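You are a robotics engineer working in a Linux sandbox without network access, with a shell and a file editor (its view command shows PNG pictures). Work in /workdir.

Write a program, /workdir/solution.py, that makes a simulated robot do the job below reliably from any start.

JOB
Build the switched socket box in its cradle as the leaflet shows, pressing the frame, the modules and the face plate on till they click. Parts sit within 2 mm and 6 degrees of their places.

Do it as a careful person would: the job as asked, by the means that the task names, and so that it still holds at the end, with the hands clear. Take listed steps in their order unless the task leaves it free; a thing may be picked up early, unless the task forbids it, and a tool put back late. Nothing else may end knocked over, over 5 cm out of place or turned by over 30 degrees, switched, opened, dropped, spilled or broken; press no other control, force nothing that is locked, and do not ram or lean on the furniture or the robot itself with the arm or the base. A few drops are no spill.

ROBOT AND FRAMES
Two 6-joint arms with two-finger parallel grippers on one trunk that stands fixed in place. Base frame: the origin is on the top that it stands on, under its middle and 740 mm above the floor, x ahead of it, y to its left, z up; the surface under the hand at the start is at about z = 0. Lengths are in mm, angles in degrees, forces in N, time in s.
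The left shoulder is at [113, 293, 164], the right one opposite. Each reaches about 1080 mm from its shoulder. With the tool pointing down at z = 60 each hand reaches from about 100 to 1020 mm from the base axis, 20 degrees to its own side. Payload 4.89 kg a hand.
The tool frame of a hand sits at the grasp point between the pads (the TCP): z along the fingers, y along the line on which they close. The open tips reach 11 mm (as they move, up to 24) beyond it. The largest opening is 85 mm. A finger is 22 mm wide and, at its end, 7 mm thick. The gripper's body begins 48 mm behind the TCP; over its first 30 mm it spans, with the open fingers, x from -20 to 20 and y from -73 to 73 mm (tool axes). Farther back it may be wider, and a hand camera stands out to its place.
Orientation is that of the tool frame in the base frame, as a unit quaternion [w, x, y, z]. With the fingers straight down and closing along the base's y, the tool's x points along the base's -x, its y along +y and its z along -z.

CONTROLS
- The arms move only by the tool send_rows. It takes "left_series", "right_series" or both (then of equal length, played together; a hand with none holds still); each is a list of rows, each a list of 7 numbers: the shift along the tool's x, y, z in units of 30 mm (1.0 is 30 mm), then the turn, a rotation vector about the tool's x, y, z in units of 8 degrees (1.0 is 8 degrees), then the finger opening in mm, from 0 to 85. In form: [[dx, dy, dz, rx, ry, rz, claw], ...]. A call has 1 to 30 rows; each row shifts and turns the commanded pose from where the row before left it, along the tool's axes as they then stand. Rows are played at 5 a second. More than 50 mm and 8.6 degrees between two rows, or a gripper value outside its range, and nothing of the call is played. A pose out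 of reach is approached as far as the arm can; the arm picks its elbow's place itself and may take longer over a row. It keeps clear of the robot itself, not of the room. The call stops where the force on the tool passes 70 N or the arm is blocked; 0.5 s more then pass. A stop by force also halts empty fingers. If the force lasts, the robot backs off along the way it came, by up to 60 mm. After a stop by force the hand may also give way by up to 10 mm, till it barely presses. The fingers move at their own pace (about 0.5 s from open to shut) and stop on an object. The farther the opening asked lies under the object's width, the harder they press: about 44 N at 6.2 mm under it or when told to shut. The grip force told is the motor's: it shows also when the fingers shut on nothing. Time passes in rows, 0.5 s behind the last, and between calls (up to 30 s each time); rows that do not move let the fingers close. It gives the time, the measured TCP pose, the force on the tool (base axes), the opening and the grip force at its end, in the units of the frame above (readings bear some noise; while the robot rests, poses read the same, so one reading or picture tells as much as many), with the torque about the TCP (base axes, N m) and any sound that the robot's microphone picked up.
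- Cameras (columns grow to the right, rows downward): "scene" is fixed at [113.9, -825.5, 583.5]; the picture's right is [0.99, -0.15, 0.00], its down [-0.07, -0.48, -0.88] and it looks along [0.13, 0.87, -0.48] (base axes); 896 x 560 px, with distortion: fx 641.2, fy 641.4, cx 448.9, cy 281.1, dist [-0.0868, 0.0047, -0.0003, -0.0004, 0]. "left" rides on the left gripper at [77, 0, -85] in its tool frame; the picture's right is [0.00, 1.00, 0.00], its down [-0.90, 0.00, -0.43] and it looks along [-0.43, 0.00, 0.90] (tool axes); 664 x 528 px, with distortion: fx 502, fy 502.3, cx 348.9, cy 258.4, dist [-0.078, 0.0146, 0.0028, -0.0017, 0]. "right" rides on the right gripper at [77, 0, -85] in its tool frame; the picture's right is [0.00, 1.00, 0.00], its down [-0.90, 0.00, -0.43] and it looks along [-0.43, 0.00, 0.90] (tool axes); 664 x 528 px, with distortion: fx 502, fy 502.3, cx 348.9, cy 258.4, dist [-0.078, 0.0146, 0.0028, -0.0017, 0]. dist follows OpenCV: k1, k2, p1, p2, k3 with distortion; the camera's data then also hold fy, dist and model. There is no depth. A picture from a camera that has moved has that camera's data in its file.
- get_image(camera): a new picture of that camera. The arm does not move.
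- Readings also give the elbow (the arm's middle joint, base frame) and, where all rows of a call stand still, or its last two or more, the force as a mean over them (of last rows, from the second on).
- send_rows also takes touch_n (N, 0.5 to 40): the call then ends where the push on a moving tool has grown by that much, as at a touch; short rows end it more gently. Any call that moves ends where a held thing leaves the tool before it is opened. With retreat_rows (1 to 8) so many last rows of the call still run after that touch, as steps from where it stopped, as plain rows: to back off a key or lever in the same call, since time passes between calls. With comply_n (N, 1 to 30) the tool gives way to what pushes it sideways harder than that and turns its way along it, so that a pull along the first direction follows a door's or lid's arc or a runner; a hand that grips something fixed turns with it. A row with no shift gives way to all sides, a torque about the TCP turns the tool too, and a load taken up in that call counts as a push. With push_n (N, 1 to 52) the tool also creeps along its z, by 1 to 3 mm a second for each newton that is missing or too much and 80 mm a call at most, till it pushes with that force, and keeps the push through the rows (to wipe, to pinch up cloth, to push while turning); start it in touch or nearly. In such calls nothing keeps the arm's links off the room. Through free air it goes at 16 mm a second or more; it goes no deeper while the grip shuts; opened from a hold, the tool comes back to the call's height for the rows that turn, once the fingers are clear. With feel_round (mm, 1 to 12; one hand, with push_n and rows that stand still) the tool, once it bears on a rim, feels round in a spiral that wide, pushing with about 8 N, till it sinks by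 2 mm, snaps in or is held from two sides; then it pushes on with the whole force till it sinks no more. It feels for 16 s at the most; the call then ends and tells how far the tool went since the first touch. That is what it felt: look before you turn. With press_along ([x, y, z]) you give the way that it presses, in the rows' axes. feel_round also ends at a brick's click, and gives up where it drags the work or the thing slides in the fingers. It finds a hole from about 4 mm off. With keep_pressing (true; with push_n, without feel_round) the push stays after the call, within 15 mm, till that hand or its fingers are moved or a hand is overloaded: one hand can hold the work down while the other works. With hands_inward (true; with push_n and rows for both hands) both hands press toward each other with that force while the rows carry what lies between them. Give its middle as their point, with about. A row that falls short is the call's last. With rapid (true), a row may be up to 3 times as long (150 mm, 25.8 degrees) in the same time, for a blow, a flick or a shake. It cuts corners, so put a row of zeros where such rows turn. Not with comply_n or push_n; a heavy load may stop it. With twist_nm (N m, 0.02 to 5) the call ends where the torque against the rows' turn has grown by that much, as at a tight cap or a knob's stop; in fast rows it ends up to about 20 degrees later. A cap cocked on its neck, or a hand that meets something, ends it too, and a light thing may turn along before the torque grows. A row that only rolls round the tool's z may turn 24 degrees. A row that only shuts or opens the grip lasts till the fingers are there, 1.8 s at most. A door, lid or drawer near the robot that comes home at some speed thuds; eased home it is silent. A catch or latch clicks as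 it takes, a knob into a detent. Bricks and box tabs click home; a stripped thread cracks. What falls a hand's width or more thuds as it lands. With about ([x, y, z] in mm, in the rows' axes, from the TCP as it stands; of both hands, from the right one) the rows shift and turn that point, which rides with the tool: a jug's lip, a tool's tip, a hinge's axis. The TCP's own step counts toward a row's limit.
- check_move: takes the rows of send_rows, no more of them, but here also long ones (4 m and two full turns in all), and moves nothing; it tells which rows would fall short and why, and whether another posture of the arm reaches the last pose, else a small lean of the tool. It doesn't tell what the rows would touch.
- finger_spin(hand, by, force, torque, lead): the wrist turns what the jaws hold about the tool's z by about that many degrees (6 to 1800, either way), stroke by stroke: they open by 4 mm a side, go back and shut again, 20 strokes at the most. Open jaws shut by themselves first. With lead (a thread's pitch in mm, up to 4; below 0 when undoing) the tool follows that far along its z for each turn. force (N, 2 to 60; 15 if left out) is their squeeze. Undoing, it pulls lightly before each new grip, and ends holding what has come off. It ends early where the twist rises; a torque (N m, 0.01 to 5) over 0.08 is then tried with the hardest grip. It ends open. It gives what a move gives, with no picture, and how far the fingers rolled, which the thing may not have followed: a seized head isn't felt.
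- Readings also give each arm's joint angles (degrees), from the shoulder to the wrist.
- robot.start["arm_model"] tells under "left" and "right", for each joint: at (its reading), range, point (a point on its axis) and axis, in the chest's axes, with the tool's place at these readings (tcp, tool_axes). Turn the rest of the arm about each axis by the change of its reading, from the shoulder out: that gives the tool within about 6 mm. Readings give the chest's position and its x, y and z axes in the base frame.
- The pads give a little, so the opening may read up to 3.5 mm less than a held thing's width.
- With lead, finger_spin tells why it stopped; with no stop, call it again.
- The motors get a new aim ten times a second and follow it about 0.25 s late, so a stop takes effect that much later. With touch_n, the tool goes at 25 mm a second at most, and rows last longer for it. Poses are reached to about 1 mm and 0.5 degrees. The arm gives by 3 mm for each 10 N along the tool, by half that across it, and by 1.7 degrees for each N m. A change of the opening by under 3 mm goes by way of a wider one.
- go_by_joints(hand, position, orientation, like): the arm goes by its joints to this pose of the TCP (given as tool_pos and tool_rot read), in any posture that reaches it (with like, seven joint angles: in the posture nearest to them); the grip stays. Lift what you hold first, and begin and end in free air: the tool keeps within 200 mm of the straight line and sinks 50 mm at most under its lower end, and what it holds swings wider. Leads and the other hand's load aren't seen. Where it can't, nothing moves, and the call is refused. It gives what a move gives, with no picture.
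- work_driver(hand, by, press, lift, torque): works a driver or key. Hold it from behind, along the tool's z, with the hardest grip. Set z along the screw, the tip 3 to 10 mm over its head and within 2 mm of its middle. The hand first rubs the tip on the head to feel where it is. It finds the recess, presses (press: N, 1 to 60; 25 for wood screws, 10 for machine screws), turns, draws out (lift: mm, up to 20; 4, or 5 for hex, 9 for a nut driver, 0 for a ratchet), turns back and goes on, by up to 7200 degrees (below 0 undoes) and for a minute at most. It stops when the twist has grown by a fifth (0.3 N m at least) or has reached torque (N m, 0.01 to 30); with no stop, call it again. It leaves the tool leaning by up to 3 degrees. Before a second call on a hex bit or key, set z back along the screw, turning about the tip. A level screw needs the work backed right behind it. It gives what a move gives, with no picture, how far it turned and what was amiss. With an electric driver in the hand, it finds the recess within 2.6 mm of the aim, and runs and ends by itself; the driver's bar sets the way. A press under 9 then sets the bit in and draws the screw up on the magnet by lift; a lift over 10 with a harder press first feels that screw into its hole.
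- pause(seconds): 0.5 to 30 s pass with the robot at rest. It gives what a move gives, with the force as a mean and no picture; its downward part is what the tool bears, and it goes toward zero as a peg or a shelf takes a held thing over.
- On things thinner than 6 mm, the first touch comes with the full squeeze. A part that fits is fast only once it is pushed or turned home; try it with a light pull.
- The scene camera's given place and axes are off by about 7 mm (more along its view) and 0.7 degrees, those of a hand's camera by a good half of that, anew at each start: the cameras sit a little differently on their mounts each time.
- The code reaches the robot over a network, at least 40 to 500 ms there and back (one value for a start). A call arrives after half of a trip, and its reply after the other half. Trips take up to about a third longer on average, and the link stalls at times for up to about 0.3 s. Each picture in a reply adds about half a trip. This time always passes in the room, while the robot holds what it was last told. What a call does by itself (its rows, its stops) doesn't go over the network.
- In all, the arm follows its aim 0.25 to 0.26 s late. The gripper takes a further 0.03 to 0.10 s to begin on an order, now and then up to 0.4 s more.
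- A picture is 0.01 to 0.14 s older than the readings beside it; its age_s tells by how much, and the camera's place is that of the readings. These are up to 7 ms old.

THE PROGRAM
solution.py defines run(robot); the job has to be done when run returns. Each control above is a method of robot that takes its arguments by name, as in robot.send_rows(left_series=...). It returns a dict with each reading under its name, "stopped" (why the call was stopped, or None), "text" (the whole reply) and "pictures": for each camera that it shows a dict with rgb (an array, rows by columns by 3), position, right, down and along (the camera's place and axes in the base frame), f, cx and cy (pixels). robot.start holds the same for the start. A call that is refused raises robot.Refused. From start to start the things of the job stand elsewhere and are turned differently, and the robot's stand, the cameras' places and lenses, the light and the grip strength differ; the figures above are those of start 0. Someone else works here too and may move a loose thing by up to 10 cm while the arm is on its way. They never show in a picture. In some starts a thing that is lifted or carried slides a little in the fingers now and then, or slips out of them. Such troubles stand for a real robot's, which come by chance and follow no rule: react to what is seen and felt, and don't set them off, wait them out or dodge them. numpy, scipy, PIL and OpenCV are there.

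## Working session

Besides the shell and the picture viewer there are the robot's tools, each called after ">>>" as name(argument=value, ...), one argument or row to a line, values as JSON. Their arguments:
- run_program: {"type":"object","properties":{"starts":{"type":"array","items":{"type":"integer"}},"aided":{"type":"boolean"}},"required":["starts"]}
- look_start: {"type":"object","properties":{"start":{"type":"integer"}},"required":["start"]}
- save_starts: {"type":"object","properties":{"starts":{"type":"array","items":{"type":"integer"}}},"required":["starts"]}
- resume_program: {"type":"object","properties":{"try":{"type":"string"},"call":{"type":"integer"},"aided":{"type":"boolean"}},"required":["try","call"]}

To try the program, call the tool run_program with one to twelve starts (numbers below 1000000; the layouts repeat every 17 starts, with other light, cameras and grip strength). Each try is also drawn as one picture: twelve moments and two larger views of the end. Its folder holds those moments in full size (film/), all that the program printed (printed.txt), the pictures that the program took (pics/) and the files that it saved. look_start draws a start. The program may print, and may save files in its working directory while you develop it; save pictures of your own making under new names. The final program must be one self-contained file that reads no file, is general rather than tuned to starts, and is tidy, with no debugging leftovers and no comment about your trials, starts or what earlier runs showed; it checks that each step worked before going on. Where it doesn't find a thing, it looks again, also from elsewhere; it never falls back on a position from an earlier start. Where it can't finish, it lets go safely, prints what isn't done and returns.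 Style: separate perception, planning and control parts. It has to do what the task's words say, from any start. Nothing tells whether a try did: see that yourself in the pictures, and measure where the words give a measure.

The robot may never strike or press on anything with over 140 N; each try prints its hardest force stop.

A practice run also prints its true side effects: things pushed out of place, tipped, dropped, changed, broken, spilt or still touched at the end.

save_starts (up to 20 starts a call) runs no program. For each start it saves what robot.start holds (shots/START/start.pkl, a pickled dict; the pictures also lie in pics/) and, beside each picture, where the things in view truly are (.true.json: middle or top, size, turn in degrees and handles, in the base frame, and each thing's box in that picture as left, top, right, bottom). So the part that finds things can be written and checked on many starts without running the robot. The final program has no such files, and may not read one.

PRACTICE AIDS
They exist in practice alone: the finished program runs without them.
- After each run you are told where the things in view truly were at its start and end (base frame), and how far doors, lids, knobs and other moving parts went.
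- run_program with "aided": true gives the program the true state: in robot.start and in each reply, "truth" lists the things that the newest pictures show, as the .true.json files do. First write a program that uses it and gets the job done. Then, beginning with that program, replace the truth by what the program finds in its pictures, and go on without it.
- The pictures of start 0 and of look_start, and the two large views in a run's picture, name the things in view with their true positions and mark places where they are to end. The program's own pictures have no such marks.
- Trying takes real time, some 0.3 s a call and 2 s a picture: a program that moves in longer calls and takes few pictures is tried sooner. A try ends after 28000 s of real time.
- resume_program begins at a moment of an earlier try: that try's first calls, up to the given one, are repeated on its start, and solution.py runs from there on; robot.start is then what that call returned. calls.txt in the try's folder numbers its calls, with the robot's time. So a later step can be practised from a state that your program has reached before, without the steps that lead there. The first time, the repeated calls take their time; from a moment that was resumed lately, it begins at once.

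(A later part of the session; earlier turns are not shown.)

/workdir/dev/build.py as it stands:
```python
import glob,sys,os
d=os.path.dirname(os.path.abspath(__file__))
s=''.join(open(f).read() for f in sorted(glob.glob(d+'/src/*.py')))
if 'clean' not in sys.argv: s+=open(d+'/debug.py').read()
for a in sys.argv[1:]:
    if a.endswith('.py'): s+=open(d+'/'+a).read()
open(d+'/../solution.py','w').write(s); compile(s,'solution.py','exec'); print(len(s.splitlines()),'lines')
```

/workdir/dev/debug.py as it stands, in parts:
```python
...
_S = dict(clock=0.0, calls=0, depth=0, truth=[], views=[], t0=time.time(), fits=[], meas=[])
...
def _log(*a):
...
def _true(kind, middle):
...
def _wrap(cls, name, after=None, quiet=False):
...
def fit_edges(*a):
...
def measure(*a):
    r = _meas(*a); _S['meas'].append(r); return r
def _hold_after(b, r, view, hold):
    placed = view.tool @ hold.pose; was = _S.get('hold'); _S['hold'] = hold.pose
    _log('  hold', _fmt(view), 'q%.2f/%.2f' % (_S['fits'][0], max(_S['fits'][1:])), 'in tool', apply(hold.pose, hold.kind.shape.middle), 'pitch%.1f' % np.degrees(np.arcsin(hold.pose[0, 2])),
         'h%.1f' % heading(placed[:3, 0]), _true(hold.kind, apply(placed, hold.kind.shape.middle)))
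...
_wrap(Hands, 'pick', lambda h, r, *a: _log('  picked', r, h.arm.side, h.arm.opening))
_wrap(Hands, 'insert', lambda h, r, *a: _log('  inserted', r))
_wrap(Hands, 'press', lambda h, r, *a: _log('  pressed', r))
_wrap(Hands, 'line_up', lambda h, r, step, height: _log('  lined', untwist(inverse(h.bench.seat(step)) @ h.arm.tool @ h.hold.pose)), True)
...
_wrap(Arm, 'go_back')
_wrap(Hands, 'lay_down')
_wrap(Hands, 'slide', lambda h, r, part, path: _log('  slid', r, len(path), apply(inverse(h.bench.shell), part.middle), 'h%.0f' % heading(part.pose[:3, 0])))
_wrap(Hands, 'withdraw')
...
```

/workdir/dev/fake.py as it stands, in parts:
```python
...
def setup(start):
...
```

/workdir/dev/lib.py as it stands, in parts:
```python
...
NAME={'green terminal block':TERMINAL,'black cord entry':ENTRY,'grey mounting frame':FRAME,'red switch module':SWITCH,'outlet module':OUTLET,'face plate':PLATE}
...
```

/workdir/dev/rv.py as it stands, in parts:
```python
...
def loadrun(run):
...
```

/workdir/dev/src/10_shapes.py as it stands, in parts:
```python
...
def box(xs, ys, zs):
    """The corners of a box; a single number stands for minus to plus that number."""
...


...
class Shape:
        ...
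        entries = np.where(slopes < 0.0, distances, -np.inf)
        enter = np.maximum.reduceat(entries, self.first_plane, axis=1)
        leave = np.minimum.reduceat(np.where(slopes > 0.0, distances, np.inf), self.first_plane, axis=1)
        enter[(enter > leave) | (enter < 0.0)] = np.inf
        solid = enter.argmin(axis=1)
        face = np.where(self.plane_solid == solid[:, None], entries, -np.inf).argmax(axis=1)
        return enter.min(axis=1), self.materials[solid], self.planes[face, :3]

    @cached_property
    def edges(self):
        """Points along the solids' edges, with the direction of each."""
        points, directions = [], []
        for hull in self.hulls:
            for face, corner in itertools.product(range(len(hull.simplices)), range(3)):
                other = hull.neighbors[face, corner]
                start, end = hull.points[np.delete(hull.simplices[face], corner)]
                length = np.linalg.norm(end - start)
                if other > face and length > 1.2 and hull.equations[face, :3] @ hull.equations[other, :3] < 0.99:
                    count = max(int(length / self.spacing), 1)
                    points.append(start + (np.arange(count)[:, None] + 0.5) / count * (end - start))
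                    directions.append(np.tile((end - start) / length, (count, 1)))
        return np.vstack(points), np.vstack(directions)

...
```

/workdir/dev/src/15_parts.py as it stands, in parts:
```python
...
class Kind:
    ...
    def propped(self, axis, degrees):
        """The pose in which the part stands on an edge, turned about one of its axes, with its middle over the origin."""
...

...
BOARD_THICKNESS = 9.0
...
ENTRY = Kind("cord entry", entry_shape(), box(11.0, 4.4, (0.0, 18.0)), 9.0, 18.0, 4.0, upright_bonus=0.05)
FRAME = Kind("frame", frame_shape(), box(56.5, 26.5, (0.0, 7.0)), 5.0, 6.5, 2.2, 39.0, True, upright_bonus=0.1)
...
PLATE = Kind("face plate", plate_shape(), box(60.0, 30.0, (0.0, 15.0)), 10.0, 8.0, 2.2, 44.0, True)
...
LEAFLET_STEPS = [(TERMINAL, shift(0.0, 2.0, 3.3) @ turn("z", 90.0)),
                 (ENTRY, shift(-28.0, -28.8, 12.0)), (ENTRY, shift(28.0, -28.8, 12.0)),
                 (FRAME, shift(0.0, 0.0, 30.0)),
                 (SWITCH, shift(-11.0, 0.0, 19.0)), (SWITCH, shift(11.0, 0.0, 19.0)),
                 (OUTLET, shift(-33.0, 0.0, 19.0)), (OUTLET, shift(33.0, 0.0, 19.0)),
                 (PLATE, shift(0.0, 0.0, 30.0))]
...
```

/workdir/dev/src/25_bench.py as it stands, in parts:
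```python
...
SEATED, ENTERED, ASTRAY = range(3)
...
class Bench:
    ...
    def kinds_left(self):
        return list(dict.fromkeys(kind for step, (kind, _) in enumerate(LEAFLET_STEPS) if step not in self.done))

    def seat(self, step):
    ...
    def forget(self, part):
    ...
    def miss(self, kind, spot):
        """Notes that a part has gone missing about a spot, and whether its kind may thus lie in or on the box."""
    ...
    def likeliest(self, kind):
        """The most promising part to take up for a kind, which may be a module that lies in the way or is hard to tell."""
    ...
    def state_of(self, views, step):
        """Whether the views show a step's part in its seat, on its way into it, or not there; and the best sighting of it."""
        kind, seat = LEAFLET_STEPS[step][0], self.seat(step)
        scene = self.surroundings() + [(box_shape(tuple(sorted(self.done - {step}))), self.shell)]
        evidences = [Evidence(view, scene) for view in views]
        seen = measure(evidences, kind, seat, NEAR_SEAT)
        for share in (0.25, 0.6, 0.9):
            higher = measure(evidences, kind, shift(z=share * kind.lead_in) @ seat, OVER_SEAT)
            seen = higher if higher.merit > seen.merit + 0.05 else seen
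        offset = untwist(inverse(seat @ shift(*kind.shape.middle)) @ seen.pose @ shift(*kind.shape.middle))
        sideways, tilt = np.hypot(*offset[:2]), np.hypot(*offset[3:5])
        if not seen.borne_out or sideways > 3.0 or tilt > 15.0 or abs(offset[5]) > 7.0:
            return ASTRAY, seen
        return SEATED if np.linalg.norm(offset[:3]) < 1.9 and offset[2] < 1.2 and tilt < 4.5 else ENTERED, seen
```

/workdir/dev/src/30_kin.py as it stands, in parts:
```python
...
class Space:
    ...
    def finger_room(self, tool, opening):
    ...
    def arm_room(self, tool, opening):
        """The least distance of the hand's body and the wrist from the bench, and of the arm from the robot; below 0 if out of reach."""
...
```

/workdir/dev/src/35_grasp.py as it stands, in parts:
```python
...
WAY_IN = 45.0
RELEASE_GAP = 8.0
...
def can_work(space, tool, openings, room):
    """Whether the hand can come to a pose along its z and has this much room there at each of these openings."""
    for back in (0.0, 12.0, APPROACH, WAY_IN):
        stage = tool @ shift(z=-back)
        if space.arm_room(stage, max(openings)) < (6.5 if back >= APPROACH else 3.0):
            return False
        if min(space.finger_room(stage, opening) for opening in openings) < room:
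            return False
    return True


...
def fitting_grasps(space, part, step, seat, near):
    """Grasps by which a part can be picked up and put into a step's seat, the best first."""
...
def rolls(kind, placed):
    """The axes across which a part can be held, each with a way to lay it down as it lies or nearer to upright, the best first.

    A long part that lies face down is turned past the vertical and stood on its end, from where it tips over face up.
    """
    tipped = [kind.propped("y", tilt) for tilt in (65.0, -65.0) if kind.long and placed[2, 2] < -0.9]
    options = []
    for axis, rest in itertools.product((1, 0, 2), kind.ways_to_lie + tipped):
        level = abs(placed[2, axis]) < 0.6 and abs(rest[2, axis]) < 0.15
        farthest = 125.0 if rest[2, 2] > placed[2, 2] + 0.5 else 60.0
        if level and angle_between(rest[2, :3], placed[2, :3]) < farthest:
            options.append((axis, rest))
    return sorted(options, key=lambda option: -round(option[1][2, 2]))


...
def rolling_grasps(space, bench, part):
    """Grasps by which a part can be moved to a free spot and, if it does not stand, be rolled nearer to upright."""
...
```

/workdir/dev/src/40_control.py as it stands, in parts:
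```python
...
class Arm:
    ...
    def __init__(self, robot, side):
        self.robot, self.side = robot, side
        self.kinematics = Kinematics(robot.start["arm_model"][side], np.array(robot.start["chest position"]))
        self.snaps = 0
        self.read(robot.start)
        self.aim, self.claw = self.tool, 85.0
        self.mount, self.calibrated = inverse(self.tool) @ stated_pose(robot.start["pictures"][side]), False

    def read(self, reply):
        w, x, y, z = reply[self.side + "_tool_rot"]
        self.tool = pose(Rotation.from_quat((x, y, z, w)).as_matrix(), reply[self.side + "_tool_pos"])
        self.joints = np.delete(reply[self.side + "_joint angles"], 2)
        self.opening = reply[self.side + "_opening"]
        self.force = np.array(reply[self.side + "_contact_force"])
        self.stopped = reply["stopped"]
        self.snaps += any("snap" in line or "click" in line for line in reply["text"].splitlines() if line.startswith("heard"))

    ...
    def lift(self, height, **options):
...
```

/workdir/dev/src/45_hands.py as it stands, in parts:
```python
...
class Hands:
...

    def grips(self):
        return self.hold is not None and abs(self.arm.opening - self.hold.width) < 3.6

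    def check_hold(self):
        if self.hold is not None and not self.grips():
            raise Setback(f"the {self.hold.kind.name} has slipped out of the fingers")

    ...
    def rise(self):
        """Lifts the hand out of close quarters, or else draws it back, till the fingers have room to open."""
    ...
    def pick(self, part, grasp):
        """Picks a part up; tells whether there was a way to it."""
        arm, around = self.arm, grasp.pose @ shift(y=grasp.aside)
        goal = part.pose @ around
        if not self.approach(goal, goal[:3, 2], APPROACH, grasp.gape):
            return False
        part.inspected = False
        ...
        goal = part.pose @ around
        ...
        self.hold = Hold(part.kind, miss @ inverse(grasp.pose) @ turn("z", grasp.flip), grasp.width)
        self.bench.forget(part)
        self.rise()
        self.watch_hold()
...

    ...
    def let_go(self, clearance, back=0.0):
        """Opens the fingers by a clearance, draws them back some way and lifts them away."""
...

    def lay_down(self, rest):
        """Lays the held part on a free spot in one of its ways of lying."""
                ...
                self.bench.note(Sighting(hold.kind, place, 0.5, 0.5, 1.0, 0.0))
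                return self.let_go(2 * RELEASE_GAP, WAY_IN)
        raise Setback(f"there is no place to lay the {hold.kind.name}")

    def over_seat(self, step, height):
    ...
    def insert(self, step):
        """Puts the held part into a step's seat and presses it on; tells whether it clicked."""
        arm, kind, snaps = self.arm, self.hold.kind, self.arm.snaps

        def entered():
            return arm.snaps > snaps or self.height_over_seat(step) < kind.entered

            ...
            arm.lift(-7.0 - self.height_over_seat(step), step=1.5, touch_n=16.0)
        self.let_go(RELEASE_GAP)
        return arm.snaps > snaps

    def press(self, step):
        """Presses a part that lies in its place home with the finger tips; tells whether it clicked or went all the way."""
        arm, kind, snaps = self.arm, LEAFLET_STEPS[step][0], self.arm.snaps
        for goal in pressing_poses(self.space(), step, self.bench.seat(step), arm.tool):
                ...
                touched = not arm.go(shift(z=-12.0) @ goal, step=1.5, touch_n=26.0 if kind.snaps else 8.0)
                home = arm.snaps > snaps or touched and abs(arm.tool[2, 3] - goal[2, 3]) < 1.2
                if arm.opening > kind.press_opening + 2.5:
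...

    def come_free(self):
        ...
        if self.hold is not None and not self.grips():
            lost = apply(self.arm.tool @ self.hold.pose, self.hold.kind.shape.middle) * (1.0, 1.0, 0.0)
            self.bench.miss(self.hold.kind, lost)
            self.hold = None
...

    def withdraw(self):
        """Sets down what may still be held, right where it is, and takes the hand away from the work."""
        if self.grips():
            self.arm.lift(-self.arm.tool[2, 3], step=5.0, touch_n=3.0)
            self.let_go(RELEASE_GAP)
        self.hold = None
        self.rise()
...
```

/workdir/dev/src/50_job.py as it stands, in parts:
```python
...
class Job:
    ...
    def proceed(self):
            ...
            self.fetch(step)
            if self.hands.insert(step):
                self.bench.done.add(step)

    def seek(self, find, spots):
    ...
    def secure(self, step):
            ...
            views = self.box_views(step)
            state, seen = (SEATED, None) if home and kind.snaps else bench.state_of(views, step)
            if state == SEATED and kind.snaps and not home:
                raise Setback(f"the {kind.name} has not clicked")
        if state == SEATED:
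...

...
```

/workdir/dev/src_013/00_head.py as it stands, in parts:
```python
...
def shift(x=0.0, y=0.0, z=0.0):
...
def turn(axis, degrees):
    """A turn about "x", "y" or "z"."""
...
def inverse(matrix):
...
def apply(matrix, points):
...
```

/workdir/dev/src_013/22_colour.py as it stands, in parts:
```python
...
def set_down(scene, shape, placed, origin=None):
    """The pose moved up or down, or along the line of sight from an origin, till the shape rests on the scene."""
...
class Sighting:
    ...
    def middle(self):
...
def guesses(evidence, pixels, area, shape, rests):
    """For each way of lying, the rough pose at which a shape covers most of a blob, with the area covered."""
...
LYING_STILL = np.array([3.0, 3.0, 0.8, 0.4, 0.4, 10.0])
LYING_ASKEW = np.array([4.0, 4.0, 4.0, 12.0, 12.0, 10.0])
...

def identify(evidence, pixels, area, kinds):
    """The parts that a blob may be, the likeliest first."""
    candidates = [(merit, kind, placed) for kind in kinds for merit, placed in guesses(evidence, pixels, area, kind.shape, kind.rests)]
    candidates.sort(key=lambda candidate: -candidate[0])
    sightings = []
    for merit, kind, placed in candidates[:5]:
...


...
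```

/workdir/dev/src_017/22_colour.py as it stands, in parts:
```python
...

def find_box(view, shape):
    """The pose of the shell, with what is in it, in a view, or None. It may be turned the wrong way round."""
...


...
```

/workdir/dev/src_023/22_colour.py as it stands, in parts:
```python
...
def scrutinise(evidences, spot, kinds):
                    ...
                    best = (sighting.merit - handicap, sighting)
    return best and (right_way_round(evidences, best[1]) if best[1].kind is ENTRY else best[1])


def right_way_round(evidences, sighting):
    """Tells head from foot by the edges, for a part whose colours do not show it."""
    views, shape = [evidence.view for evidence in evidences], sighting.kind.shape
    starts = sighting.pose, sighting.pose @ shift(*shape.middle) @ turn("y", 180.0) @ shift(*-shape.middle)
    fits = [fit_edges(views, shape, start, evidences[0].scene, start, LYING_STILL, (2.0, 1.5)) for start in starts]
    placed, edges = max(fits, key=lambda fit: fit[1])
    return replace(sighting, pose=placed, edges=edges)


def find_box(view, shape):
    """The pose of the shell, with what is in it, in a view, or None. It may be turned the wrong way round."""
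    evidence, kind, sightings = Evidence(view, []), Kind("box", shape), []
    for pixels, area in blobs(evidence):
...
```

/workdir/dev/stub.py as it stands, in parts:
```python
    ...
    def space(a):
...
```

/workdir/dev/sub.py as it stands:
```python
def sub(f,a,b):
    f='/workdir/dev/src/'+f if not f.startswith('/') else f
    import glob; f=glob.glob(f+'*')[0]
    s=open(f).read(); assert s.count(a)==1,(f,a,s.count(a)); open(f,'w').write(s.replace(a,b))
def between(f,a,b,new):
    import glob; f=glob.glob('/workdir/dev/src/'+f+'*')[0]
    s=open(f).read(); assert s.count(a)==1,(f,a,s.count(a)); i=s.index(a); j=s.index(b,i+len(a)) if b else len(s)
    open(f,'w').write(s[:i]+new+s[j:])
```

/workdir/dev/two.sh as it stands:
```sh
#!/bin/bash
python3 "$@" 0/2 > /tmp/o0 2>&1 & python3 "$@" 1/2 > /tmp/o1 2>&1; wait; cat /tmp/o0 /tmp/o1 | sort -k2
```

```bash
cd /workdir/dev; cp -r src src_028; cat rv.py; cat L; grep -h -A3 "secure 3" ../runs/026_start30[1-3]/log.txt | cut -c1-200 | head -20; grep -h "inserted" ../runs/026_start30[1-3]/log.txt | awk '{print $NF}' | tr '\n' ' '
```

```text
from lib import *
import lib
def loadrun(run):
    d=glob.glob('/workdir/runs/%s*'%run)[0]
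    f=open(d+'/views.pkl','rb'); L=[]
    while 1:
        try: L.append(pickle.load(f))
        except EOFError: break
    ps=sorted([p for p in glob.glob(d+'/pics/*.png') if not os.path.basename(p).startswith('000')], key=lambda p:int(os.path.basename(p).split('_')[0]))
    if len(ps)!=len(L): print('mismatch',len(ps),len(L))
    for x,p in zip(L,ps): x['file']=p
    return {x['n']:x for x in L}
def view(x):
    pic=dict(rgb=cv2.imread(x['file'])[...,::-1],f=x['focal'][0],fy=x['focal'][1],cx=x['centre'][0],cy=x['centre'][1],dist=x['dist'])
    return View(pic,x['tool'],x['mount'],x['opening'])
KIND={k.name:k for k in (TERMINAL,ENTRY,FRAME,SWITCH,OUTLET,PLATE)}
def bench_of(x):
    b=Bench([np.array([60.,420,164]),np.array([60.,-420,164])]); b.shell,b.leaflet,b.done=x['shell'],x['leaflet'],set(x['done']); b.board_turn=None if x['board'] is None else np.eye(4); b.located=True
    b.loose=[Sighting(KIND[l[0]],*l[1:]) for l in x['loose']]
    return b
if __name__=='__main__':
    R=loadrun(sys.argv[1]); ims=[]
    for n in sys.argv[2:]:
        im=cv2.imread(R[int(n)]['file'])[...,::-1].copy(); cv2.putText(im,n,(5,20),0,.7,(255,255,0),2); ims.append(im)
    sheet(ims,W=664*min(len(ims),3 if len(ims)>4 else 2))
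#!/bin/bash
# L run from to  (call numbers)
awk -v a=${2:-0} -v b=${3:-99999} '$1>=a && $1<=b' /workdir/runs/*$1/log.txt | sed 's/the force on the tool changed by as much as was asked; the *c*//; s/stopped in row/row/; s/ hand):/)/; s/  */ /g; s/terminal block/term/g; s/cord entry/entry/g; s/z\[-*0. -*0. -*1.\] //g; s/TRUE err/T/' | cut -c1-${W:-175}
False False False True True True True True True False False False True True True True True True False False False True True True True True True 
```

```bash
cd /workdir/dev; cat > /tmp/e.py <<'EOF'
import sys; sys.path.insert(0,'/workdir/dev')
from sub import *
# (a)
sub('35','''    """Whether the hand can come to a pose along its z and has this much room there at each of these openings."""''',
 '''    """Whether the hand can come to a pose along its z, has this much room there at each of these openings, and can rise from it."""''')
sub('35','''        if min(space.finger_room(stage, opening) for opening in openings) < room:
            return False
    return True
''','''        if min(space.finger_room(stage, opening) for opening in openings) < room:
            return False
    return all(space.arm_room(shift(z=height) @ tool, min(openings)) > 0.0 for height in (30.0, 60.0))
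''')
sub('45','''                return self.let_go(2 * RELEASE_GAP, WAY_IN)
        raise Setback''','''                return self.let_go(2 * RELEASE_GAP, WAY_IN)
        self.set_down()
        raise Setback''')
sub('45','''    def lay_down(self, rest):''','''    def set_down(self):
        """Sets the held part down right where it is."""
        self.arm.lift(-self.arm.tool[2, 3], step=5.0, touch_n=3.0)
        self.bench.miss(self.hold.kind, self.spot_under_hold())
        self.let_go(RELEASE_GAP)

    def lay_down(self, rest):''')
sub('45','''    def check_hold(self):''','''    def spot_under_hold(self):
        return apply(self.arm.tool @ self.hold.pose, self.hold.kind.shape.middle) * (1.0, 1.0, 0.0)

    def check_hold(self):''')
sub('45','''            lost = apply(self.arm.tool @ self.hold.pose, self.hold.kind.shape.middle) * (1.0, 1.0, 0.0)
''','''            lost = self.spot_under_hold()
''')
sub('45','''        """Sets down what may still be held, right where it is, and takes the hand away from the work."""
        if self.grips():
            self.arm.lift(-self.arm.tool[2, 3], step=5.0, touch_n=3.0)
            self.let_go(RELEASE_GAP)
''','''        """Sets down what may still be held and takes the hand away from the work."""
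        if self.grips():
            self.set_down()
''')
# (e)
sub('40','''        self.snaps = 0
''','''        self.heard_click = False
''')
sub('40','''        self.snaps += any(''','''        self.heard_click |= any(''')
sub('45','''    def grips(self):''','''    def clicked(self):
        """Whether a click was heard since the last part was picked up."""
        return self.arm.heard_click or self.other.heard_click

    def grips(self):''')
sub('45','''        self.bench.forget(part)
        self.rise()''','''        self.arm.heard_click = self.other.heard_click = False
        self.bench.forget(part)
        self.rise()''')
sub('45','''        """Puts the held part into a step's seat and presses it on; tells whether it clicked."""
        arm, kind, snaps = self.arm, self.hold.kind, self.arm.snaps

        def entered():
            return arm.snaps > snaps or self''','''        """Puts the held part into a step's seat and presses it on."""
        arm, kind = self.arm, self.hold.kind

        def entered():
            return self.clicked() or self''')
sub('45','''        self.let_go(RELEASE_GAP)
        return arm.snaps > snaps
''','''        self.let_go(RELEASE_GAP)
''')
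sub('45','''        """Presses a part that lies in its place home with the finger tips; tells whether it clicked or went all the way."""
        arm, kind, snaps = self.arm, LEAFLET_STEPS[step][0], self.arm.snaps''','''        """Presses a part that lies in its place home with the finger tips; tells whether it went all the way."""
        arm, kind = self.arm, LEAFLET_STEPS[step][0]''')
sub('45','''home = arm.snaps > snaps or touched and''','''home = touched and''')
sub('50','''            if self.hands.insert(step):
''','''            self.hands.insert(step)
            if self.hands.clicked():
''')
sub('50','''            state, seen = (SEATED, None) if home and kind.snaps else bench.state_of(views, step)
            if state == SEATED and kind.snaps and not home:
''','''            state, seen = (SEATED, None) if self.hands.clicked() else bench.state_of(views, step)
            if state == SEATED and kind.snaps and not (self.hands.clicked() or home):
''')
# (c)
sub('35','''        farthest = 125.0 if rest[2, 2] > placed[2, 2] + 0.5 else 60.0''','''        farthest = 125.0 if rest[2, 2] > placed[2, 2] + 0.5 else 80.0 if kind.long else 60.0''')
EOF
python3 /tmp/e.py; python3 - <<'EOF'
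import sys; sys.path.insert(0,'/workdir/dev')
from lib import *
for k in (FRAME,PLATE): print(k.name,[r[2,:3].round(2) for r in k.rests])
EOF
cat lib.py | head -40
```

```text
frame [array([0., 0., 1.]), array([ 0.,  0., -1.])]
face plate [array([0., 0., 1.]), array([ 0.,  0., -1.])]
import os; os.environ["OPENBLAS_NUM_THREADS"]="1"
import pickle,glob,time,sys,os
_d=os.path.dirname(os.path.abspath(__file__))
for _f in sorted(glob.glob(_d+'/src/*.py')): exec(compile(open(_f).read(),_f,'exec'))
np.set_printoptions(precision=2,suppress=True,linewidth=200)
CAMERA_IN_TOOL = pose(np.array([[0.0, 1.0, 0.0], [-0.903, 0.0, -0.4297], [-0.4297, 0.0, 0.903]]).T, (77.0, 0.0, -85.0))
def mkview(x,mount=CAMERA_IN_TOOL): return View(x['pic'],x['tool'],mount,x['opening'])
def draw(v,shape,P,scene=(),S=3,pad=12,im=None):
    c=Contour(v,shape,P,list(scene)); px=v.project(apply(P,c.points)); c.search(P,1.5)
    al=v.project(apply(P,shape.corners)); lo=np.maximum(al.min(0)-pad,0).astype(int); hi=np.minimum(al.max(0)+pad,v.size).astype(int)
    im=cv2.resize(v.rgb[lo[1]:hi[1],lo[0]:hi[0]].clip(0,255).astype(np.uint8),None,fx=S,fy=S,interpolation=cv2.INTER_CUBIC)
    ms=c.misses(inverse(v.pose)@P)
    for p,w,m in zip(px,c.weights,ms): cv2.circle(im,tuple(int(round(q)) for q in ((p-lo+.5)*S-.5)),1,(255,255,0) if w>.3 and abs(m)<1 else (255,0,255),-1)
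    return im
def sheet(ims,W=1700,f='/tmp/a.png'):
    rows=[[]]
    for im in ims:
        if sum(i.shape[1] for i in rows[-1])+im.shape[1]>W and rows[-1]: rows.append([])
        rows[-1].append(im[:,:W])
    out=np.zeros((sum(max(i.shape[0] for i in r) for r in rows),W,3),np.uint8); y=0
    for r in rows:
        x=0
        for i in r: out[y:y+i.shape[0],x:x+i.shape[1]]=i; x+=i.shape[1]
        y+=max(i.shape[0] for i in r)
    cv2.imwrite(f,out[...,::-1])
def ortho(v,M,z,ext,res,axes=(0,1,2)):
    xs=np.arange(ext[0],ext[1],1/res); ys=np.arange(ext[3],ext[2],-1/res)
    X,Y=np.meshgrid(xs,ys); P=np.zeros(X.shape+(3,)); P[...,axes[0]]=X;P[...,axes[1]]=Y;P[...,axes[2]]=z
    im=v.colours(v.project(apply(M,P))).clip(0,255).astype(np.uint8); big=10 if res>3 else 50
    for x in range(int(np.ceil(ext[0])),int(ext[1])):
        if res<=3 and x%10: continue
        c=int(round((x-ext[0])*res)); L=14 if x%big==0 else 9 if x%5==0 else 4
        cv2.line(im,(c,0),(c,L),(255,255,0))
        if x%big==0 and c<im.shape[1]: cv2.putText(im,str(x),(c-8,28),0,.4,(255,255,0)); im[30::6,c]=(255,0,255)
    for y in range(int(np.ceil(ext[2])),int(ext[3])):
        if res<=3 and y%10: continue
        c=int(round((ext[3]-y)*res)); L=14 if y%big==0 else 9 if y%5==0 else 4
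        cv2.line(im,(0,c),(L,c),(255,255,0))
        if y%big==0 and c<im.shape[0]: cv2.putText(im,str(y),(16,c+4),0,.4,(255,255,0)); im[c,40::6]=(255,0,255)
    return im
```

```bash
cd /workdir/dev; python3 - <<'EOF' 2>&1 | grep -v mismatch
from rv import *
for d in sorted(glob.glob('/workdir/runs/0[12]*')):
    if not os.path.exists(d+'/views.pkl'): continue
    R=loadrun(os.path.basename(d)); seen=[]
    for x in R.values():
        if x['hold'] or x['shell'] is None: continue
        for t in x['truth']:
            if NAME.get(t['name']) in (FRAME,PLATE) and t['tilt']>9:
                key=(t['name'][-5:],int(t['tilt']),*apply(inverse(x['shell']),t['centre']).round().astype(int).tolist())
                if not any(k[0]==key[0] and np.abs(np.subtract(k[1:],key[1:])).max()<6 for k in seen): seen.append(key)
    if seen: print(os.path.basename(d),*[k for k in seen if k[1]<178])
EOF
```

```text
022_start214 ('frame', 13, -2, 20, 36)
023_start226 ('frame', 13, 5, -4, 39)
023_start237 ('frame', 13, 2, 8, 39)
023_start240 ('plate', 15, 7, -8, 43)
024_start223
024_start226 ('plate', 16, 7, -7, 43)
024_start228 ('frame', 12, 20, -15, 37)
024_start229 ('plate', 48, -11, -50, 26)
024_start233 ('plate', 53, -9, -41, 28)
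024_start235 ('frame', 14, 3, 2, 40)
027_start401 ('frame', 158, 2, -61, 5) ('plate', 43, -26, -24, 35) ('plate', 51, 0, 44, 28)
027_start402 ('frame', 21, 22, -61, 4) ('plate', 175, 176, -114, 3)
027_start403 ('frame', 176, 49, -115, -1)
027_start404 ('frame', 158, 9, -60, 4) ('plate', 51, 20, 40, 28)
027_start405 ('frame', 114, 13, -38, 26)
027_start406 ('frame', 127, -15, -42, 23) ('plate', 176, 191, -120, 3)
027_start407 ('frame', 48, 6, -44, 22) ('plate', 55, -2, -40, 29) ('plate', 50, 24, 29, 35)
027_start408 ('frame', 127, -17, 39, 23)
```

```bash
cd /workdir/dev; cat > /tmp/e.py <<'EOF'
import sys; sys.path.insert(0,'/workdir/dev')
from sub import *
sub('15','''    @cached_property
    def ways_to_lie(self):''','''    @cached_property
    def leanings(self):
        """The poses in which a long part leans on the box's side, face up or face down."""
        return [self.propped("x", tilt) for tilt in (50.0, 125.0) if self.long]

    @cached_property
    def ways_to_lie(self):''')
sub('22','''def identify(evidence, pixels, area, kinds):
    """The parts that a blob may be, the likeliest first."""
    sightings = []
''','''def identify(evidence, pixels, area, kinds):
    """The parts that a blob may be, the likeliest first. Each kind is given with the poses in which it may lean."""
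    sightings = [measure([evidence], kind, placed, LYING_ASKEW) for kind, leanings in kinds.items()
                 for _, placed in guesses(evidence, pixels, area, kind.shape, leanings, BOARD_THICKNESS)]
''')
sub('25','''        return list(dict.fromkeys(kind for step, (kind, _) in enumerate(LEAFLET_STEPS) if step not in self.done))
''','''        """The kinds that are still to be fitted, each with the poses in which it may have come to lean on the box."""
        return {kind: kind.leanings if kind in self.fallen else [] for step, (kind, _) in enumerate(LEAFLET_STEPS) if step not in self.done}
''')
sub('22','''    return best and (right_way_round(evidences, best[1]) if best[1].kind is ENTRY else best[1])
''','''    return best and right_way_round(evidences, best[1])
''')
between('22','def right_way_round(','def find_box','''def right_way_round(evidences, sighting):
    """Tells head from foot by the edges, if the part's colours do not show it."""
    if sighting.kind not in (ENTRY, FRAME):
        return sighting
    views, shape = [evidence.view for evidence in evidences], sighting.kind.shape
    starts = sighting.pose, sighting.pose @ shift(*shape.middle) @ turn("y", 180.0) @ shift(*-shape.middle)
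    fits = [fit_edges(views, shape, start, evidences[0].scene, start, LYING_STILL, (2.0, 1.5)) for start in starts]
    placed, edges = max(fits, key=lambda fit: fit[1] + 0.015 * sighting.kind.long * fit[0][2, 2])
    return replace(sighting, pose=placed, edges=edges)


''')
sub('25','''            seen = higher if higher.merit > seen.merit + 0.05 else seen
''','''            seen = higher if higher.merit > seen.merit + 0.05 else seen
        seen = right_way_round(evidences, seen) if kind is FRAME else seen
''')
s=open('/workdir/dev/debug.py').read()
s=s.replace("_log('  inserted', r)","_log('  inserted', h.clicked())").replace("_log('  pressed', r)","_log('  pressed', r, h.clicked())")
s=s.replace("def _hold_after(","""_rwr = right_way_round
def right_way_round(ev, s):
    r = _rwr(ev, s)
    if s.kind is FRAME: _log('  wayround t%.0f' % s.tilt, '%.2f/%.2f' % tuple(_S['fits'][-2:]), _true(s.kind, s.middle))
    return r
def _hold_after(""",1)
s=s.replace("_wrap(Hands, 'lay_down')","_wrap(Hands, 'lay_down')\n_wrap(Hands, 'set_down')")
open('/workdir/dev/debug.py','w').write(s)
EOF
python3 /tmp/e.py; cat > t10.py <<'EOF'
# first fitting grasp on all layouts with and without the rise test
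from fake import *
k,n=map(int,sys.argv[-1].split('/'))
import lib
for s in list(range(17))[k::n]:
    r,j,T=setup(s); b=j.bench; h=j.hands; out=[]
    for step,(K,_) in enumerate(LEAFLET_STEPS):
        p=b.likeliest(K)
        if p is None: out.append('?'); b.done.add(step); continue
        out.append('/'.join(str(len(list(fitting_grasps(h.space(a),p,step,b.seat(step),a.tool)))) for a in (h.arm,h.other)))
        b.forget(p); b.done.add(step)
    print('x %02d'%s,*out,flush=True)
EOF
time ./two.sh t10.py; mv src src_new; cp -r src_028 src; ./two.sh t10.py > /tmp/old.txt; rm -r src; mv src_new src; cat /tmp/old.txt
```

```text
x 00 12/0 18/36 30/30 36/36 12/12 12/6 12/12 12/12 10/36
x 01 18/0 16/32 ? 36/36 12/12 0/2 12/12 12/12 36/36
x 02 36/36 32/36 30/24 36/36 0/0 12/12 0/6 6/12 36/36
x 03 36/36 36/36 36/36 36/36 12/12 0/0 12/12 ? 36/36
x 04 12/36 18/12 36/18 36/36 12/12 12/12 10/10 12/12 36/36
x 05 36/36 36/36 36/24 36/36 12/12 12/12 6/12 10/10 0/16
x 06 12/12 36/36 36/36 36/36 6/6 ? 12/12 0/6 12/4
x 07 28/28 30/4 36/12 36/36 12/12 12/12 12/12 10/10 36/18
x 08 28/28 36/24 36/36 36/36 12/11 8/10 12/12 12/12 36/36
x 09 0/0 36/36 36/24 36/36 8/12 0/0 12/6 0/12 36/36
x 10 13/13 28/12 ? 36/32 12/12 12/12 2/4 12/12 24/36
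x 11 0/0 36/36 ? 36/36 12/12 4/12 12/12 ? 36/36
x 12 ? 36/36 12/12 36/36 0/12 12/10 8/8 6/10 4/34
x 13 36/36 36/12 30/30 36/36 4/2 ? 12/6 ? 36/36
x 14 36/36 36/0 6/0 36/36 6/12 12/12 0/0 12/12 36/36
x 15 0/0 36/18 ? 36/36 8/12 12/12 12/12 0/0 36/36
x 16 0/18 36/18 28/36 36/36 12/12 12/12 12/12 6/12 0/0
x 00 12/0 18/36 30/30 36/36 12/12 12/6 12/12 12/12 10/36
x 01 18/0 16/32 ? 36/36 12/12 0/2 12/12 12/12 36/36
x 02 36/36 32/36 30/24 36/36 0/0 12/12 0/6 6/12 36/36
x 03 36/36 36/36 36/36 36/36 12/12 0/0 12/12 ? 36/36
x 04 12/36 18/12 36/18 36/36 12/12 12/12 10/10 12/12 36/36
x 05 36/36 36/36 36/24 36/36 12/12 12/12 6/12 10/10 0/16
x 06 12/12 36/36 36/36 36/36 6/6 ? 12/12 0/6 12/4
x 07 28/28 30/4 36/12 36/36 12/12 12/12 12/12 10/10 36/18
x 08 28/28 36/24 36/36 36/36 12/11 8/10 12/12 12/12 36/36
x 09 0/0 36/36 36/24 36/36 8/12 0/0 12/6 0/12 36/36
x 10 13/13 28/12 ? 36/32 12/12 12/12 2/4 12/12 24/36
x 11 0/0 36/36 ? 36/36 12/12 4/12 12/12 ? 36/36
x 12 ? 36/36 12/12 36/36 0/12 12/10 8/8 6/10 4/34
x 13 36/36 36/12 30/30 36/36 4/2 ? 12/6 ? 36/36
x 14 36/36 36/0 6/0 36/36 6/12 12/12 0/0 12/12 36/36
x 15 0/0 36/18 ? 36/36 8/12 12/12 12/12 0/0 36/36
x 16 0/18 36/18 28/36 36/36 12/12 12/12 12/12 6/12 0/0
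real	0m54.885s
user	1m39.326s
sys	0m0.291s
```

```bash
cd /workdir/dev; cat > t11.py <<'EOF'
from fake import *
k,n=map(int,sys.argv[-1].split('/'))
for s in [2,3,9,11,14,15,16][k::n]:
    r,j,T=setup(s); b=j.bench; h=j.hands; out=[]
    for step,(K,_) in enumerate(LEAFLET_STEPS):
        p=b.likeliest(K)
        if p is None: b.done.add(step); continue
        if not any(next(fitting_grasps(h.space(a),p,step,b.seat(step),a.tool),None) for a in (h.arm,h.other)):
            out.append('%s t%.0f %s '%(K.name,p.tilt,p.middle.round())+'/'.join(str(len(list(itertools.islice(rolling_grasps(h.space(a),b,p),4)))) for a in (h.arm,h.other)))
        b.forget(p); b.done.add(step)
    print('x %02d'%s,*out,flush=True)
EOF
time ./two.sh t11.py; mv src src_new; cp -r src_028 src; ./two.sh t11.py > /tmp/old.txt; rm -r src; mv src_new src; cat /tmp/old.txt; python3 build.py xflat.py
```

```text
x 02 switch t0 [ 263. -399.   15.] 4/4
x 03 switch t0 [ 325. -169.   24.] 4/4
x 09 terminal block t0 [ 202. -134.    8.] 4/4 switch t0 [ 240. -338.   15.] 4/4
x 11 terminal block t0 [394.  13.   7.] 4/4
x 14 outlet t0 [ 206. -320.   14.] 4/4
x 15 terminal block t0 [247. 226.  17.] 4/4 outlet t0 [ 228. -367.   14.] 4/4
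x 16 face plate t0 [ 346. -408.    8.] 4/4
x 02 switch t0 [ 263. -399.   15.] 4/4
x 03 switch t0 [ 325. -169.   24.] 4/4
x 09 terminal block t0 [ 202. -134.    8.] 4/4 switch t0 [ 240. -338.   15.] 4/4
x 11 terminal block t0 [394.  13.   7.] 4/4
x 14 outlet t0 [ 206. -320.   14.] 4/4
x 15 terminal block t0 [247. 226.  17.] 4/4 outlet t0 [ 228. -367.   14.] 4/4
x 16 face plate t0 [ 346. -408.    8.] 4/4
2437 lines
real	0m17.974s
user	0m25.730s
sys	0m2.176s
```

>>> run_program(
  starts=[401,403,404,405,406,408],
  aided=true,
)

```text
start 401: the program ran to its end; ended at 940 s after 652 calls; force stops 0; side effects: none; picture: runs/029_start401/film.png
truly, at the start (base frame, mm): green terminal block middle [354.0, 94.0, 7.0], turned -110.0 degrees; black cord entry middle [21.0, -112.0, 9.0], turned 152.0 degrees; black cord entry middle [122.0, 305.0, 9.0], turned -123.0 degrees; grey mounting frame middle [255.0, 165.0, 23.0], turned -90.0 degrees; outlet module middle [0.0, -220.0, 14.0], turned 94.0 degrees; red switch module middle [131.0, 94.0, 24.0], turned -161.0 degrees; red switch module middle [296.0, 19.0, 24.0], turned 170.0 degrees; outlet module middle [327.0, -162.0, 23.0], turned 89.0 degrees; face plate middle [299.0, -243.0, 17.0], turned 28.0 degrees; socket leaflet middle [511.0, -18.0, 133.0], turned -91.0 degrees; red connector middle [440.0, 430.0, 7.0], turned -179.0 degrees; blue lead plug middle [443.0, -480.0, 8.0], turned 179.0 degrees; red lead plug middle [443.0, 470.0, 8.0], turned -178.0 degrees
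truly, at the end (base frame, mm): black cord entry middle [157.0, 4.0, 30.0], turned 90.0 degrees; black cord entry middle [157.0, -52.0, 30.0], turned 90.0 degrees; grey mounting frame middle [185.0, -24.0, 43.0], turned -90.0 degrees; outlet module middle [186.0, 9.0, 42.0], turned 90.0 degrees; red switch module middle [185.0, -35.0, 43.0], turned 90.0 degrees; red switch module middle [186.0, -13.0, 43.0], turned 90.0 degrees; outlet module middle [186.0, -57.0, 42.0], turned 90.0 degrees; face plate middle [185.0, -24.0, 47.0], turned -90.0 degrees; socket back shell middle [185.0, -24.0, 27.0], turned -90.0 degrees; socket work board middle [230.0, -25.0, 10.0], turned -90.0 degrees; socket leaflet middle [511.0, -18.0, 133.0], turned -91.0 degrees
Setback: the fingers did not close on the terminal block.
Setback: the frame has slipped out of the fingers.
Setback: the frame has slipped out of the fingers.
Setback: the frame is not in its place.
Setback: the outlet has slipped out of the fingers.
Setback: the face plate has slipped out of the fingers.
Setback: the face plate is not in its place.
Setback: the face plate no longer lies where it was seen.
Setback: the face plate has slipped out of the fingers.
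Setback: the face plate is not in its place.
The socket box is built.

start 403: the program ran to its end; ended at 1496 s after 958 calls; force stops 0; side effects: none; picture: runs/029_start403/film.png
truly, at the start (base frame, mm): green terminal block middle [136.0, -18.0, 8.0], turned 122.0 degrees; black cord entry middle [363.0, 46.0, 18.0], turned 94.0 degrees; black cord entry middle [292.0, 193.0, 18.0], turned -11.0 degrees; grey mounting frame middle [305.0, 115.0, 23.0], turned -90.0 degrees; outlet module middle [225.0, 19.0, 23.0], turned -142.0 degrees; red switch module middle [142.0, -241.0, 10.0], turned 179.0 degrees; red switch module middle [312.0, -97.0, 24.0], turned 119.0 degrees; outlet module middle [419.0, -65.0, 10.0], turned 25.0 degrees; face plate middle [290.0, -322.0, 17.0], turned 93.0 degrees; blue lead plug middle [493.0, -530.0, 8.0], turned 179.0 degrees; blue connector middle [490.0, -570.0, 7.0], turned 180.0 degrees; socket leaflet middle [555.0, -83.0, 133.0], turned -94.0 degrees; green lead plug middle [473.0, -610.0, 8.0], turned 180.0 degrees; green connector middle [470.0, -650.0, 7.0], turned 169.0 degrees; blue lead middle [337.0, -550.0, 3.0]; black lead plug middle [533.0, -715.0, 8.0], turned 180.0 degrees
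truly, at the end (base frame, mm): black cord entry middle [206.0, -103.0, 30.0], turned 90.0 degrees; black cord entry middle [207.0, -47.0, 30.0], turned 90.0 degrees; grey mounting frame middle [235.0, -75.0, 43.0], turned -90.0 degrees; outlet module middle [235.0, -42.0, 42.0], turned -90.0 degrees; red switch module middle [235.0, -86.0, 43.0], turned -90.0 degrees; red switch module middle [235.0, -64.0, 43.0], turned 90.0 degrees; outlet module middle [235.0, -108.0, 42.0], turned -90.0 degrees; face plate middle [157.0, -275.0, 17.0], turned -37.0 degrees; socket back shell middle [235.0, -75.0, 27.0], turned -90.0 degrees; socket work board middle [280.0, -75.0, 10.0], turned -90.0 degrees; socket leaflet middle [555.0, -83.0, 133.0], turned -94.0 degrees; blue lead middle [337.0, -550.0, 3.0]
Setback: the frame has slipped out of the fingers.
Setback: the frame is not in its place.
Setback: the frame has slipped out of the fingers.
Setback: the frame is not in its place.
Setback: the outlet has slipped out of the fingers.
Setback: the outlet is not in its place.
Setback: the outlet has slipped out of the fingers.
Setback: the outlet is not in its place.
Setback: the fingers met something at the outlet.
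Setback: the fingers met something at the outlet.
Setback: the face plate has slipped out of the fingers.
Setback: there is no place to lay the face plate.
Setback: there is no place to lay the face plate.
Setback: there is no place to lay the face plate.
Setback: there is no place to lay the face plate.
Setback: there is no place to lay the face plate.
Setback: there is no place to lay the face plate.
Setback: there is no place to lay the face plate.
Setback: there is no place to lay the face plate.
Not fitted: face plate.

start 404: the program ran to its end; ended at 1180 s after 656 calls; force stops 0; side effects: none; picture: runs/029_start404/film.png
truly, at the start (base frame, mm): green terminal block middle [369.0, 4.0, 17.0], turned -103.0 degrees; black cord entry middle [306.0, 235.0, 9.0], turned -17.0 degrees; black cord entry middle [184.0, -53.0, 9.0], turned 153.0 degrees; grey mounting frame middle [355.0, 115.0, 23.0], turned -90.0 degrees; outlet module middle [430.0, -296.0, 23.0], turned 123.0 degrees; red switch module middle [174.0, -291.0, 15.0], turned -75.0 degrees; red switch module middle [318.0, -393.0, 15.0], turned 134.0 degrees; outlet module middle [111.0, -107.0, 14.0], turned 53.0 degrees; face plate middle [393.0, -153.0, 17.0], turned 102.0 degrees; socket leaflet middle [607.0, -41.0, 133.0], turned -89.0 degrees; blue lead middle [387.0, -550.0, 3.0]; green lead middle [367.0, -630.0, 3.0]; blue lead plug middle [543.0, -530.0, 8.0], turned 179.0 degrees; green lead plug middle [523.0, -610.0, 8.0], turned 180.0 degrees; blue connector middle [540.0, -570.0, 7.0], turned 180.0 degrees; green connector middle [520.0, -650.0, 7.0], turned 169.0 degrees
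truly, at the end (base frame, mm): black cord entry middle [256.0, -48.0, 30.0], turned 90.0 degrees; black cord entry middle [256.0, -104.0, 30.0], turned 90.0 degrees; grey mounting frame middle [285.0, -76.0, 43.0], turned -90.0 degrees; outlet module middle [286.0, -109.0, 42.0], turned 90.0 degrees; red switch module middle [285.0, -65.0, 43.0], turned 90.0 degrees; red switch module middle [285.0, -87.0, 43.0], turned -90.0 degrees; outlet module middle [286.0, -43.0, 42.0], turned 90.0 degrees; face plate middle [285.0, -76.0, 47.0], turned 90.0 degrees; socket back shell middle [285.0, -76.0, 27.0], turned -90.0 degrees; socket work board middle [330.0, -75.0, 10.0], turned -90.0 degrees; folded blue t-shirt middle [107.0, -820.0, 31.0], turned -89.0 degrees; folded blue t-shirt middle [110.0, -816.0, 10.0], turned -91.0 degrees; red lead middle [387.0, 401.0, 3.0]
Setback: the frame has slipped out of the fingers.
Setback: the frame is not in its place.
Setback: the face plate has slipped out of the fingers.
Setback: the face plate is not in its place.
Setback: the face plate has slipped out of the fingers.
Setback: the face plate is not in its place.
Setback: the face plate no longer lies where it was seen.
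The socket box is built.

start 405: the program ran to its end; ended at 892 s after 607 calls; force stops 0; side effects: none; picture: runs/029_start405/film.png
truly, at the start (base frame, mm): green terminal block middle [324.0, -218.0, 17.0], turned -11.0 degrees; black cord entry middle [193.0, 250.0, 9.0], turned -139.0 degrees; black cord entry middle [205.0, 336.0, 9.0], turned -7.0 degrees; grey mounting frame middle [355.0, 165.0, 23.0], turned -90.0 degrees; outlet module middle [206.0, -320.0, 14.0], turned 138.0 degrees; red switch module middle [197.0, -190.0, 15.0], turned -134.0 degrees; red switch module middle [374.0, -153.0, 24.0], turned -88.0 degrees; outlet module middle [313.0, -293.0, 23.0], turned 132.0 degrees; face plate middle [386.0, -298.0, 17.0], turned 90.0 degrees; socket leaflet middle [607.0, -66.0, 133.0], turned -94.0 degrees; blue lead middle [387.0, -500.0, 3.0]; socket work board middle [330.0, -25.0, 10.0], turned -90.0 degrees; socket back shell middle [285.0, -25.0, 27.0], turned -90.0 degrees; green lead middle [367.0, -580.0, 3.0]; blue lead plug middle [543.0, -480.0, 8.0], turned 179.0 degrees; green lead plug middle [523.0, -560.0, 8.0], turned 180.0 degrees
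truly, at the end (base frame, mm): black cord entry middle [257.0, 3.0, 30.0], turned -89.0 degrees; black cord entry middle [257.0, -53.0, 30.0], turned -90.0 degrees; grey mounting frame middle [286.0, -25.0, 43.0], turned -90.0 degrees; outlet module middle [286.0, -58.0, 42.0], turned 89.0 degrees; red switch module middle [286.0, -36.0, 43.0], turned 90.0 degrees; red switch module middle [286.0, -14.0, 43.0], turned 90.0 degrees; outlet module middle [286.0, 8.0, 42.0], turned -90.0 degrees; face plate middle [286.0, -25.0, 47.0], turned 90.0 degrees; socket back shell middle [286.0, -25.0, 27.0], turned -90.0 degrees; socket work board middle [330.0, -25.0, 10.0], turned -90.0 degrees; socket leaflet middle [607.0, -66.0, 133.0], turned -94.0 degrees
Setback: the frame has slipped out of the fingers.
Setback: the frame is not in its place.
Setback: the face plate has slipped out of the fingers.
Setback: the face plate is not in its place.
Setback: the face plate has slipped out of the fingers.
Setback: the face plate is not in its place.
The socket box is built.

start 406: the program ran to its end; ended at 1181 s after 767 calls; force stops 0; side effects: none; picture: runs/029_start406/film.png
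truly, at the start (base frame, mm): green terminal block middle [247.0, 226.0, 17.0], turned -179.0 degrees; black cord entry middle [376.0, 164.0, 18.0], turned -28.0 degrees; grey mounting frame middle [305.0, 215.0, 23.0], turned -90.0 degrees; outlet module middle [400.0, 41.0, 18.0], turned -104.0 degrees; red switch module middle [311.0, 55.0, 24.0], turned 95.0 degrees; outlet module middle [228.0, -367.0, 14.0], turned 60.0 degrees; face plate middle [374.0, -63.0, 17.0], turned -112.0 degrees; socket leaflet middle [564.0, 143.0, 133.0], turned -89.0 degrees; red connector middle [490.0, 480.0, 7.0], turned -179.0 degrees; red lead plug middle [493.0, 520.0, 8.0], turned -178.0 degrees; red lead middle [337.0, 501.0, 3.0]; yellow connector middle [470.0, 555.0, 7.0], turned 172.0 degrees; yellow lead plug middle [473.0, 595.0, 8.0], turned 180.0 degrees; yellow lead middle [317.0, 575.0, 3.0]; socket work board middle [280.0, 25.0, 10.0], turned -90.0 degrees; socket back shell middle [235.0, 25.0, 27.0], turned -90.0 degrees
truly, at the end (base frame, mm): black cord entry middle [206.0, -3.0, 30.0], turned 91.0 degrees; black cord entry middle [206.0, 53.0, 30.0], turned 90.0 degrees; grey mounting frame middle [235.0, 25.0, 43.0], turned 90.0 degrees; outlet module middle [235.0, 58.0, 42.0], turned -89.0 degrees; red switch module middle [235.0, 14.0, 43.0], turned 91.0 degrees; red switch module middle [236.0, 36.0, 43.0], turned 90.0 degrees; outlet module middle [236.0, -8.0, 42.0], turned 90.0 degrees; face plate middle [235.0, 25.0, 47.0], turned -90.0 degrees; socket back shell middle [235.0, 25.0, 27.0], turned -90.0 degrees; socket work board middle [280.0, 25.0, 10.0], turned -90.0 degrees; folded blue t-shirt middle [57.0, -720.0, 31.0], turned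 -89.0 degrees; folded blue t-shirt middle [60.0, -716.0, 10.0], turned -91.0 degrees; socket leaflet middle [572.0, 138.0, 133.0], turned -99.0 degrees
Setback: the frame has slipped out of the fingers.
Setback: the frame is not in its place.
Setback: the face plate has slipped out of the fingers.
Setback: the face plate is not in its place.
Setback: the hand met something on its way in.
Setback: the fingers met something at the face plate.
Setback: the fingers met something at the face plate.
Setback: no face plate is to be found.
Setback: the face plate has slipped out of the fingers.
Setback: the face plate is not in its place.
The socket box is built.

start 408: the program ran to its end; ended at 1046 s after 681 calls; force stops 0; side effects: none; picture: runs/029_start408/film.png
truly, at the start (base frame, mm): green terminal block middle [108.0, 264.0, 8.0], turned -95.0 degrees; black cord entry middle [322.0, 173.0, 18.0], turned -129.0 degrees; black cord entry middle [453.0, 136.0, 9.0], turned -30.0 degrees; grey mounting frame middle [355.0, 265.0, 23.0], turned -90.0 degrees; outlet module middle [141.0, 143.0, 14.0], turned -153.0 degrees; red switch module middle [359.0, -88.0, 24.0], turned -9.0 degrees; red switch module middle [187.0, 182.0, 10.0], turned -56.0 degrees; outlet module middle [424.0, -44.0, 23.0], turned 52.0 degrees; face plate middle [313.0, -287.0, 8.0], turned 7.0 degrees; socket leaflet middle [600.0, 70.0, 133.0], turned -86.0 degrees; socket work board middle [330.0, 75.0, 10.0], turned -90.0 degrees; socket back shell middle [285.0, 75.0, 27.0], turned -90.0 degrees; red connector middle [540.0, 530.0, 7.0], turned -179.0 degrees; red lead plug middle [543.0, 570.0, 8.0], turned -178.0 degrees; yellow connector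 middle [520.0, 605.0, 7.0], turned 172.0 degrees; red lead middle [387.0, 551.0, 3.0]
truly, at the end (base frame, mm): black cord entry middle [257.0, 48.0, 30.0], turned 90.0 degrees; black cord entry middle [257.0, 104.0, 30.0], turned 89.0 degrees; outlet module middle [286.0, 109.0, 42.0], turned -89.0 degrees; red switch module middle [286.0, 87.0, 43.0], turned 90.0 degrees; red switch module middle [286.0, 65.0, 43.0], turned -90.0 degrees; outlet module middle [286.0, 43.0, 42.0], turned 90.0 degrees; face plate middle [286.0, 76.0, 47.0], turned 90.0 degrees; socket back shell middle [286.0, 76.0, 27.0], turned -90.0 degrees; socket work board middle [330.0, 75.0, 10.0], turned -90.0 degrees
Setback: the fingers met something at the frame.
Setback: the frame has slipped out of the fingers.
Setback: the frame is not in its place.
Setback: the switch has slipped out of the fingers.
Setback: the switch is not in its place.
Setback: the face plate has slipped out of the fingers.
Setback: the face plate is not in its place.
Setback: the face plate has slipped out of the fingers.
Setback: the face plate is not in its place.
The socket box is built.
```

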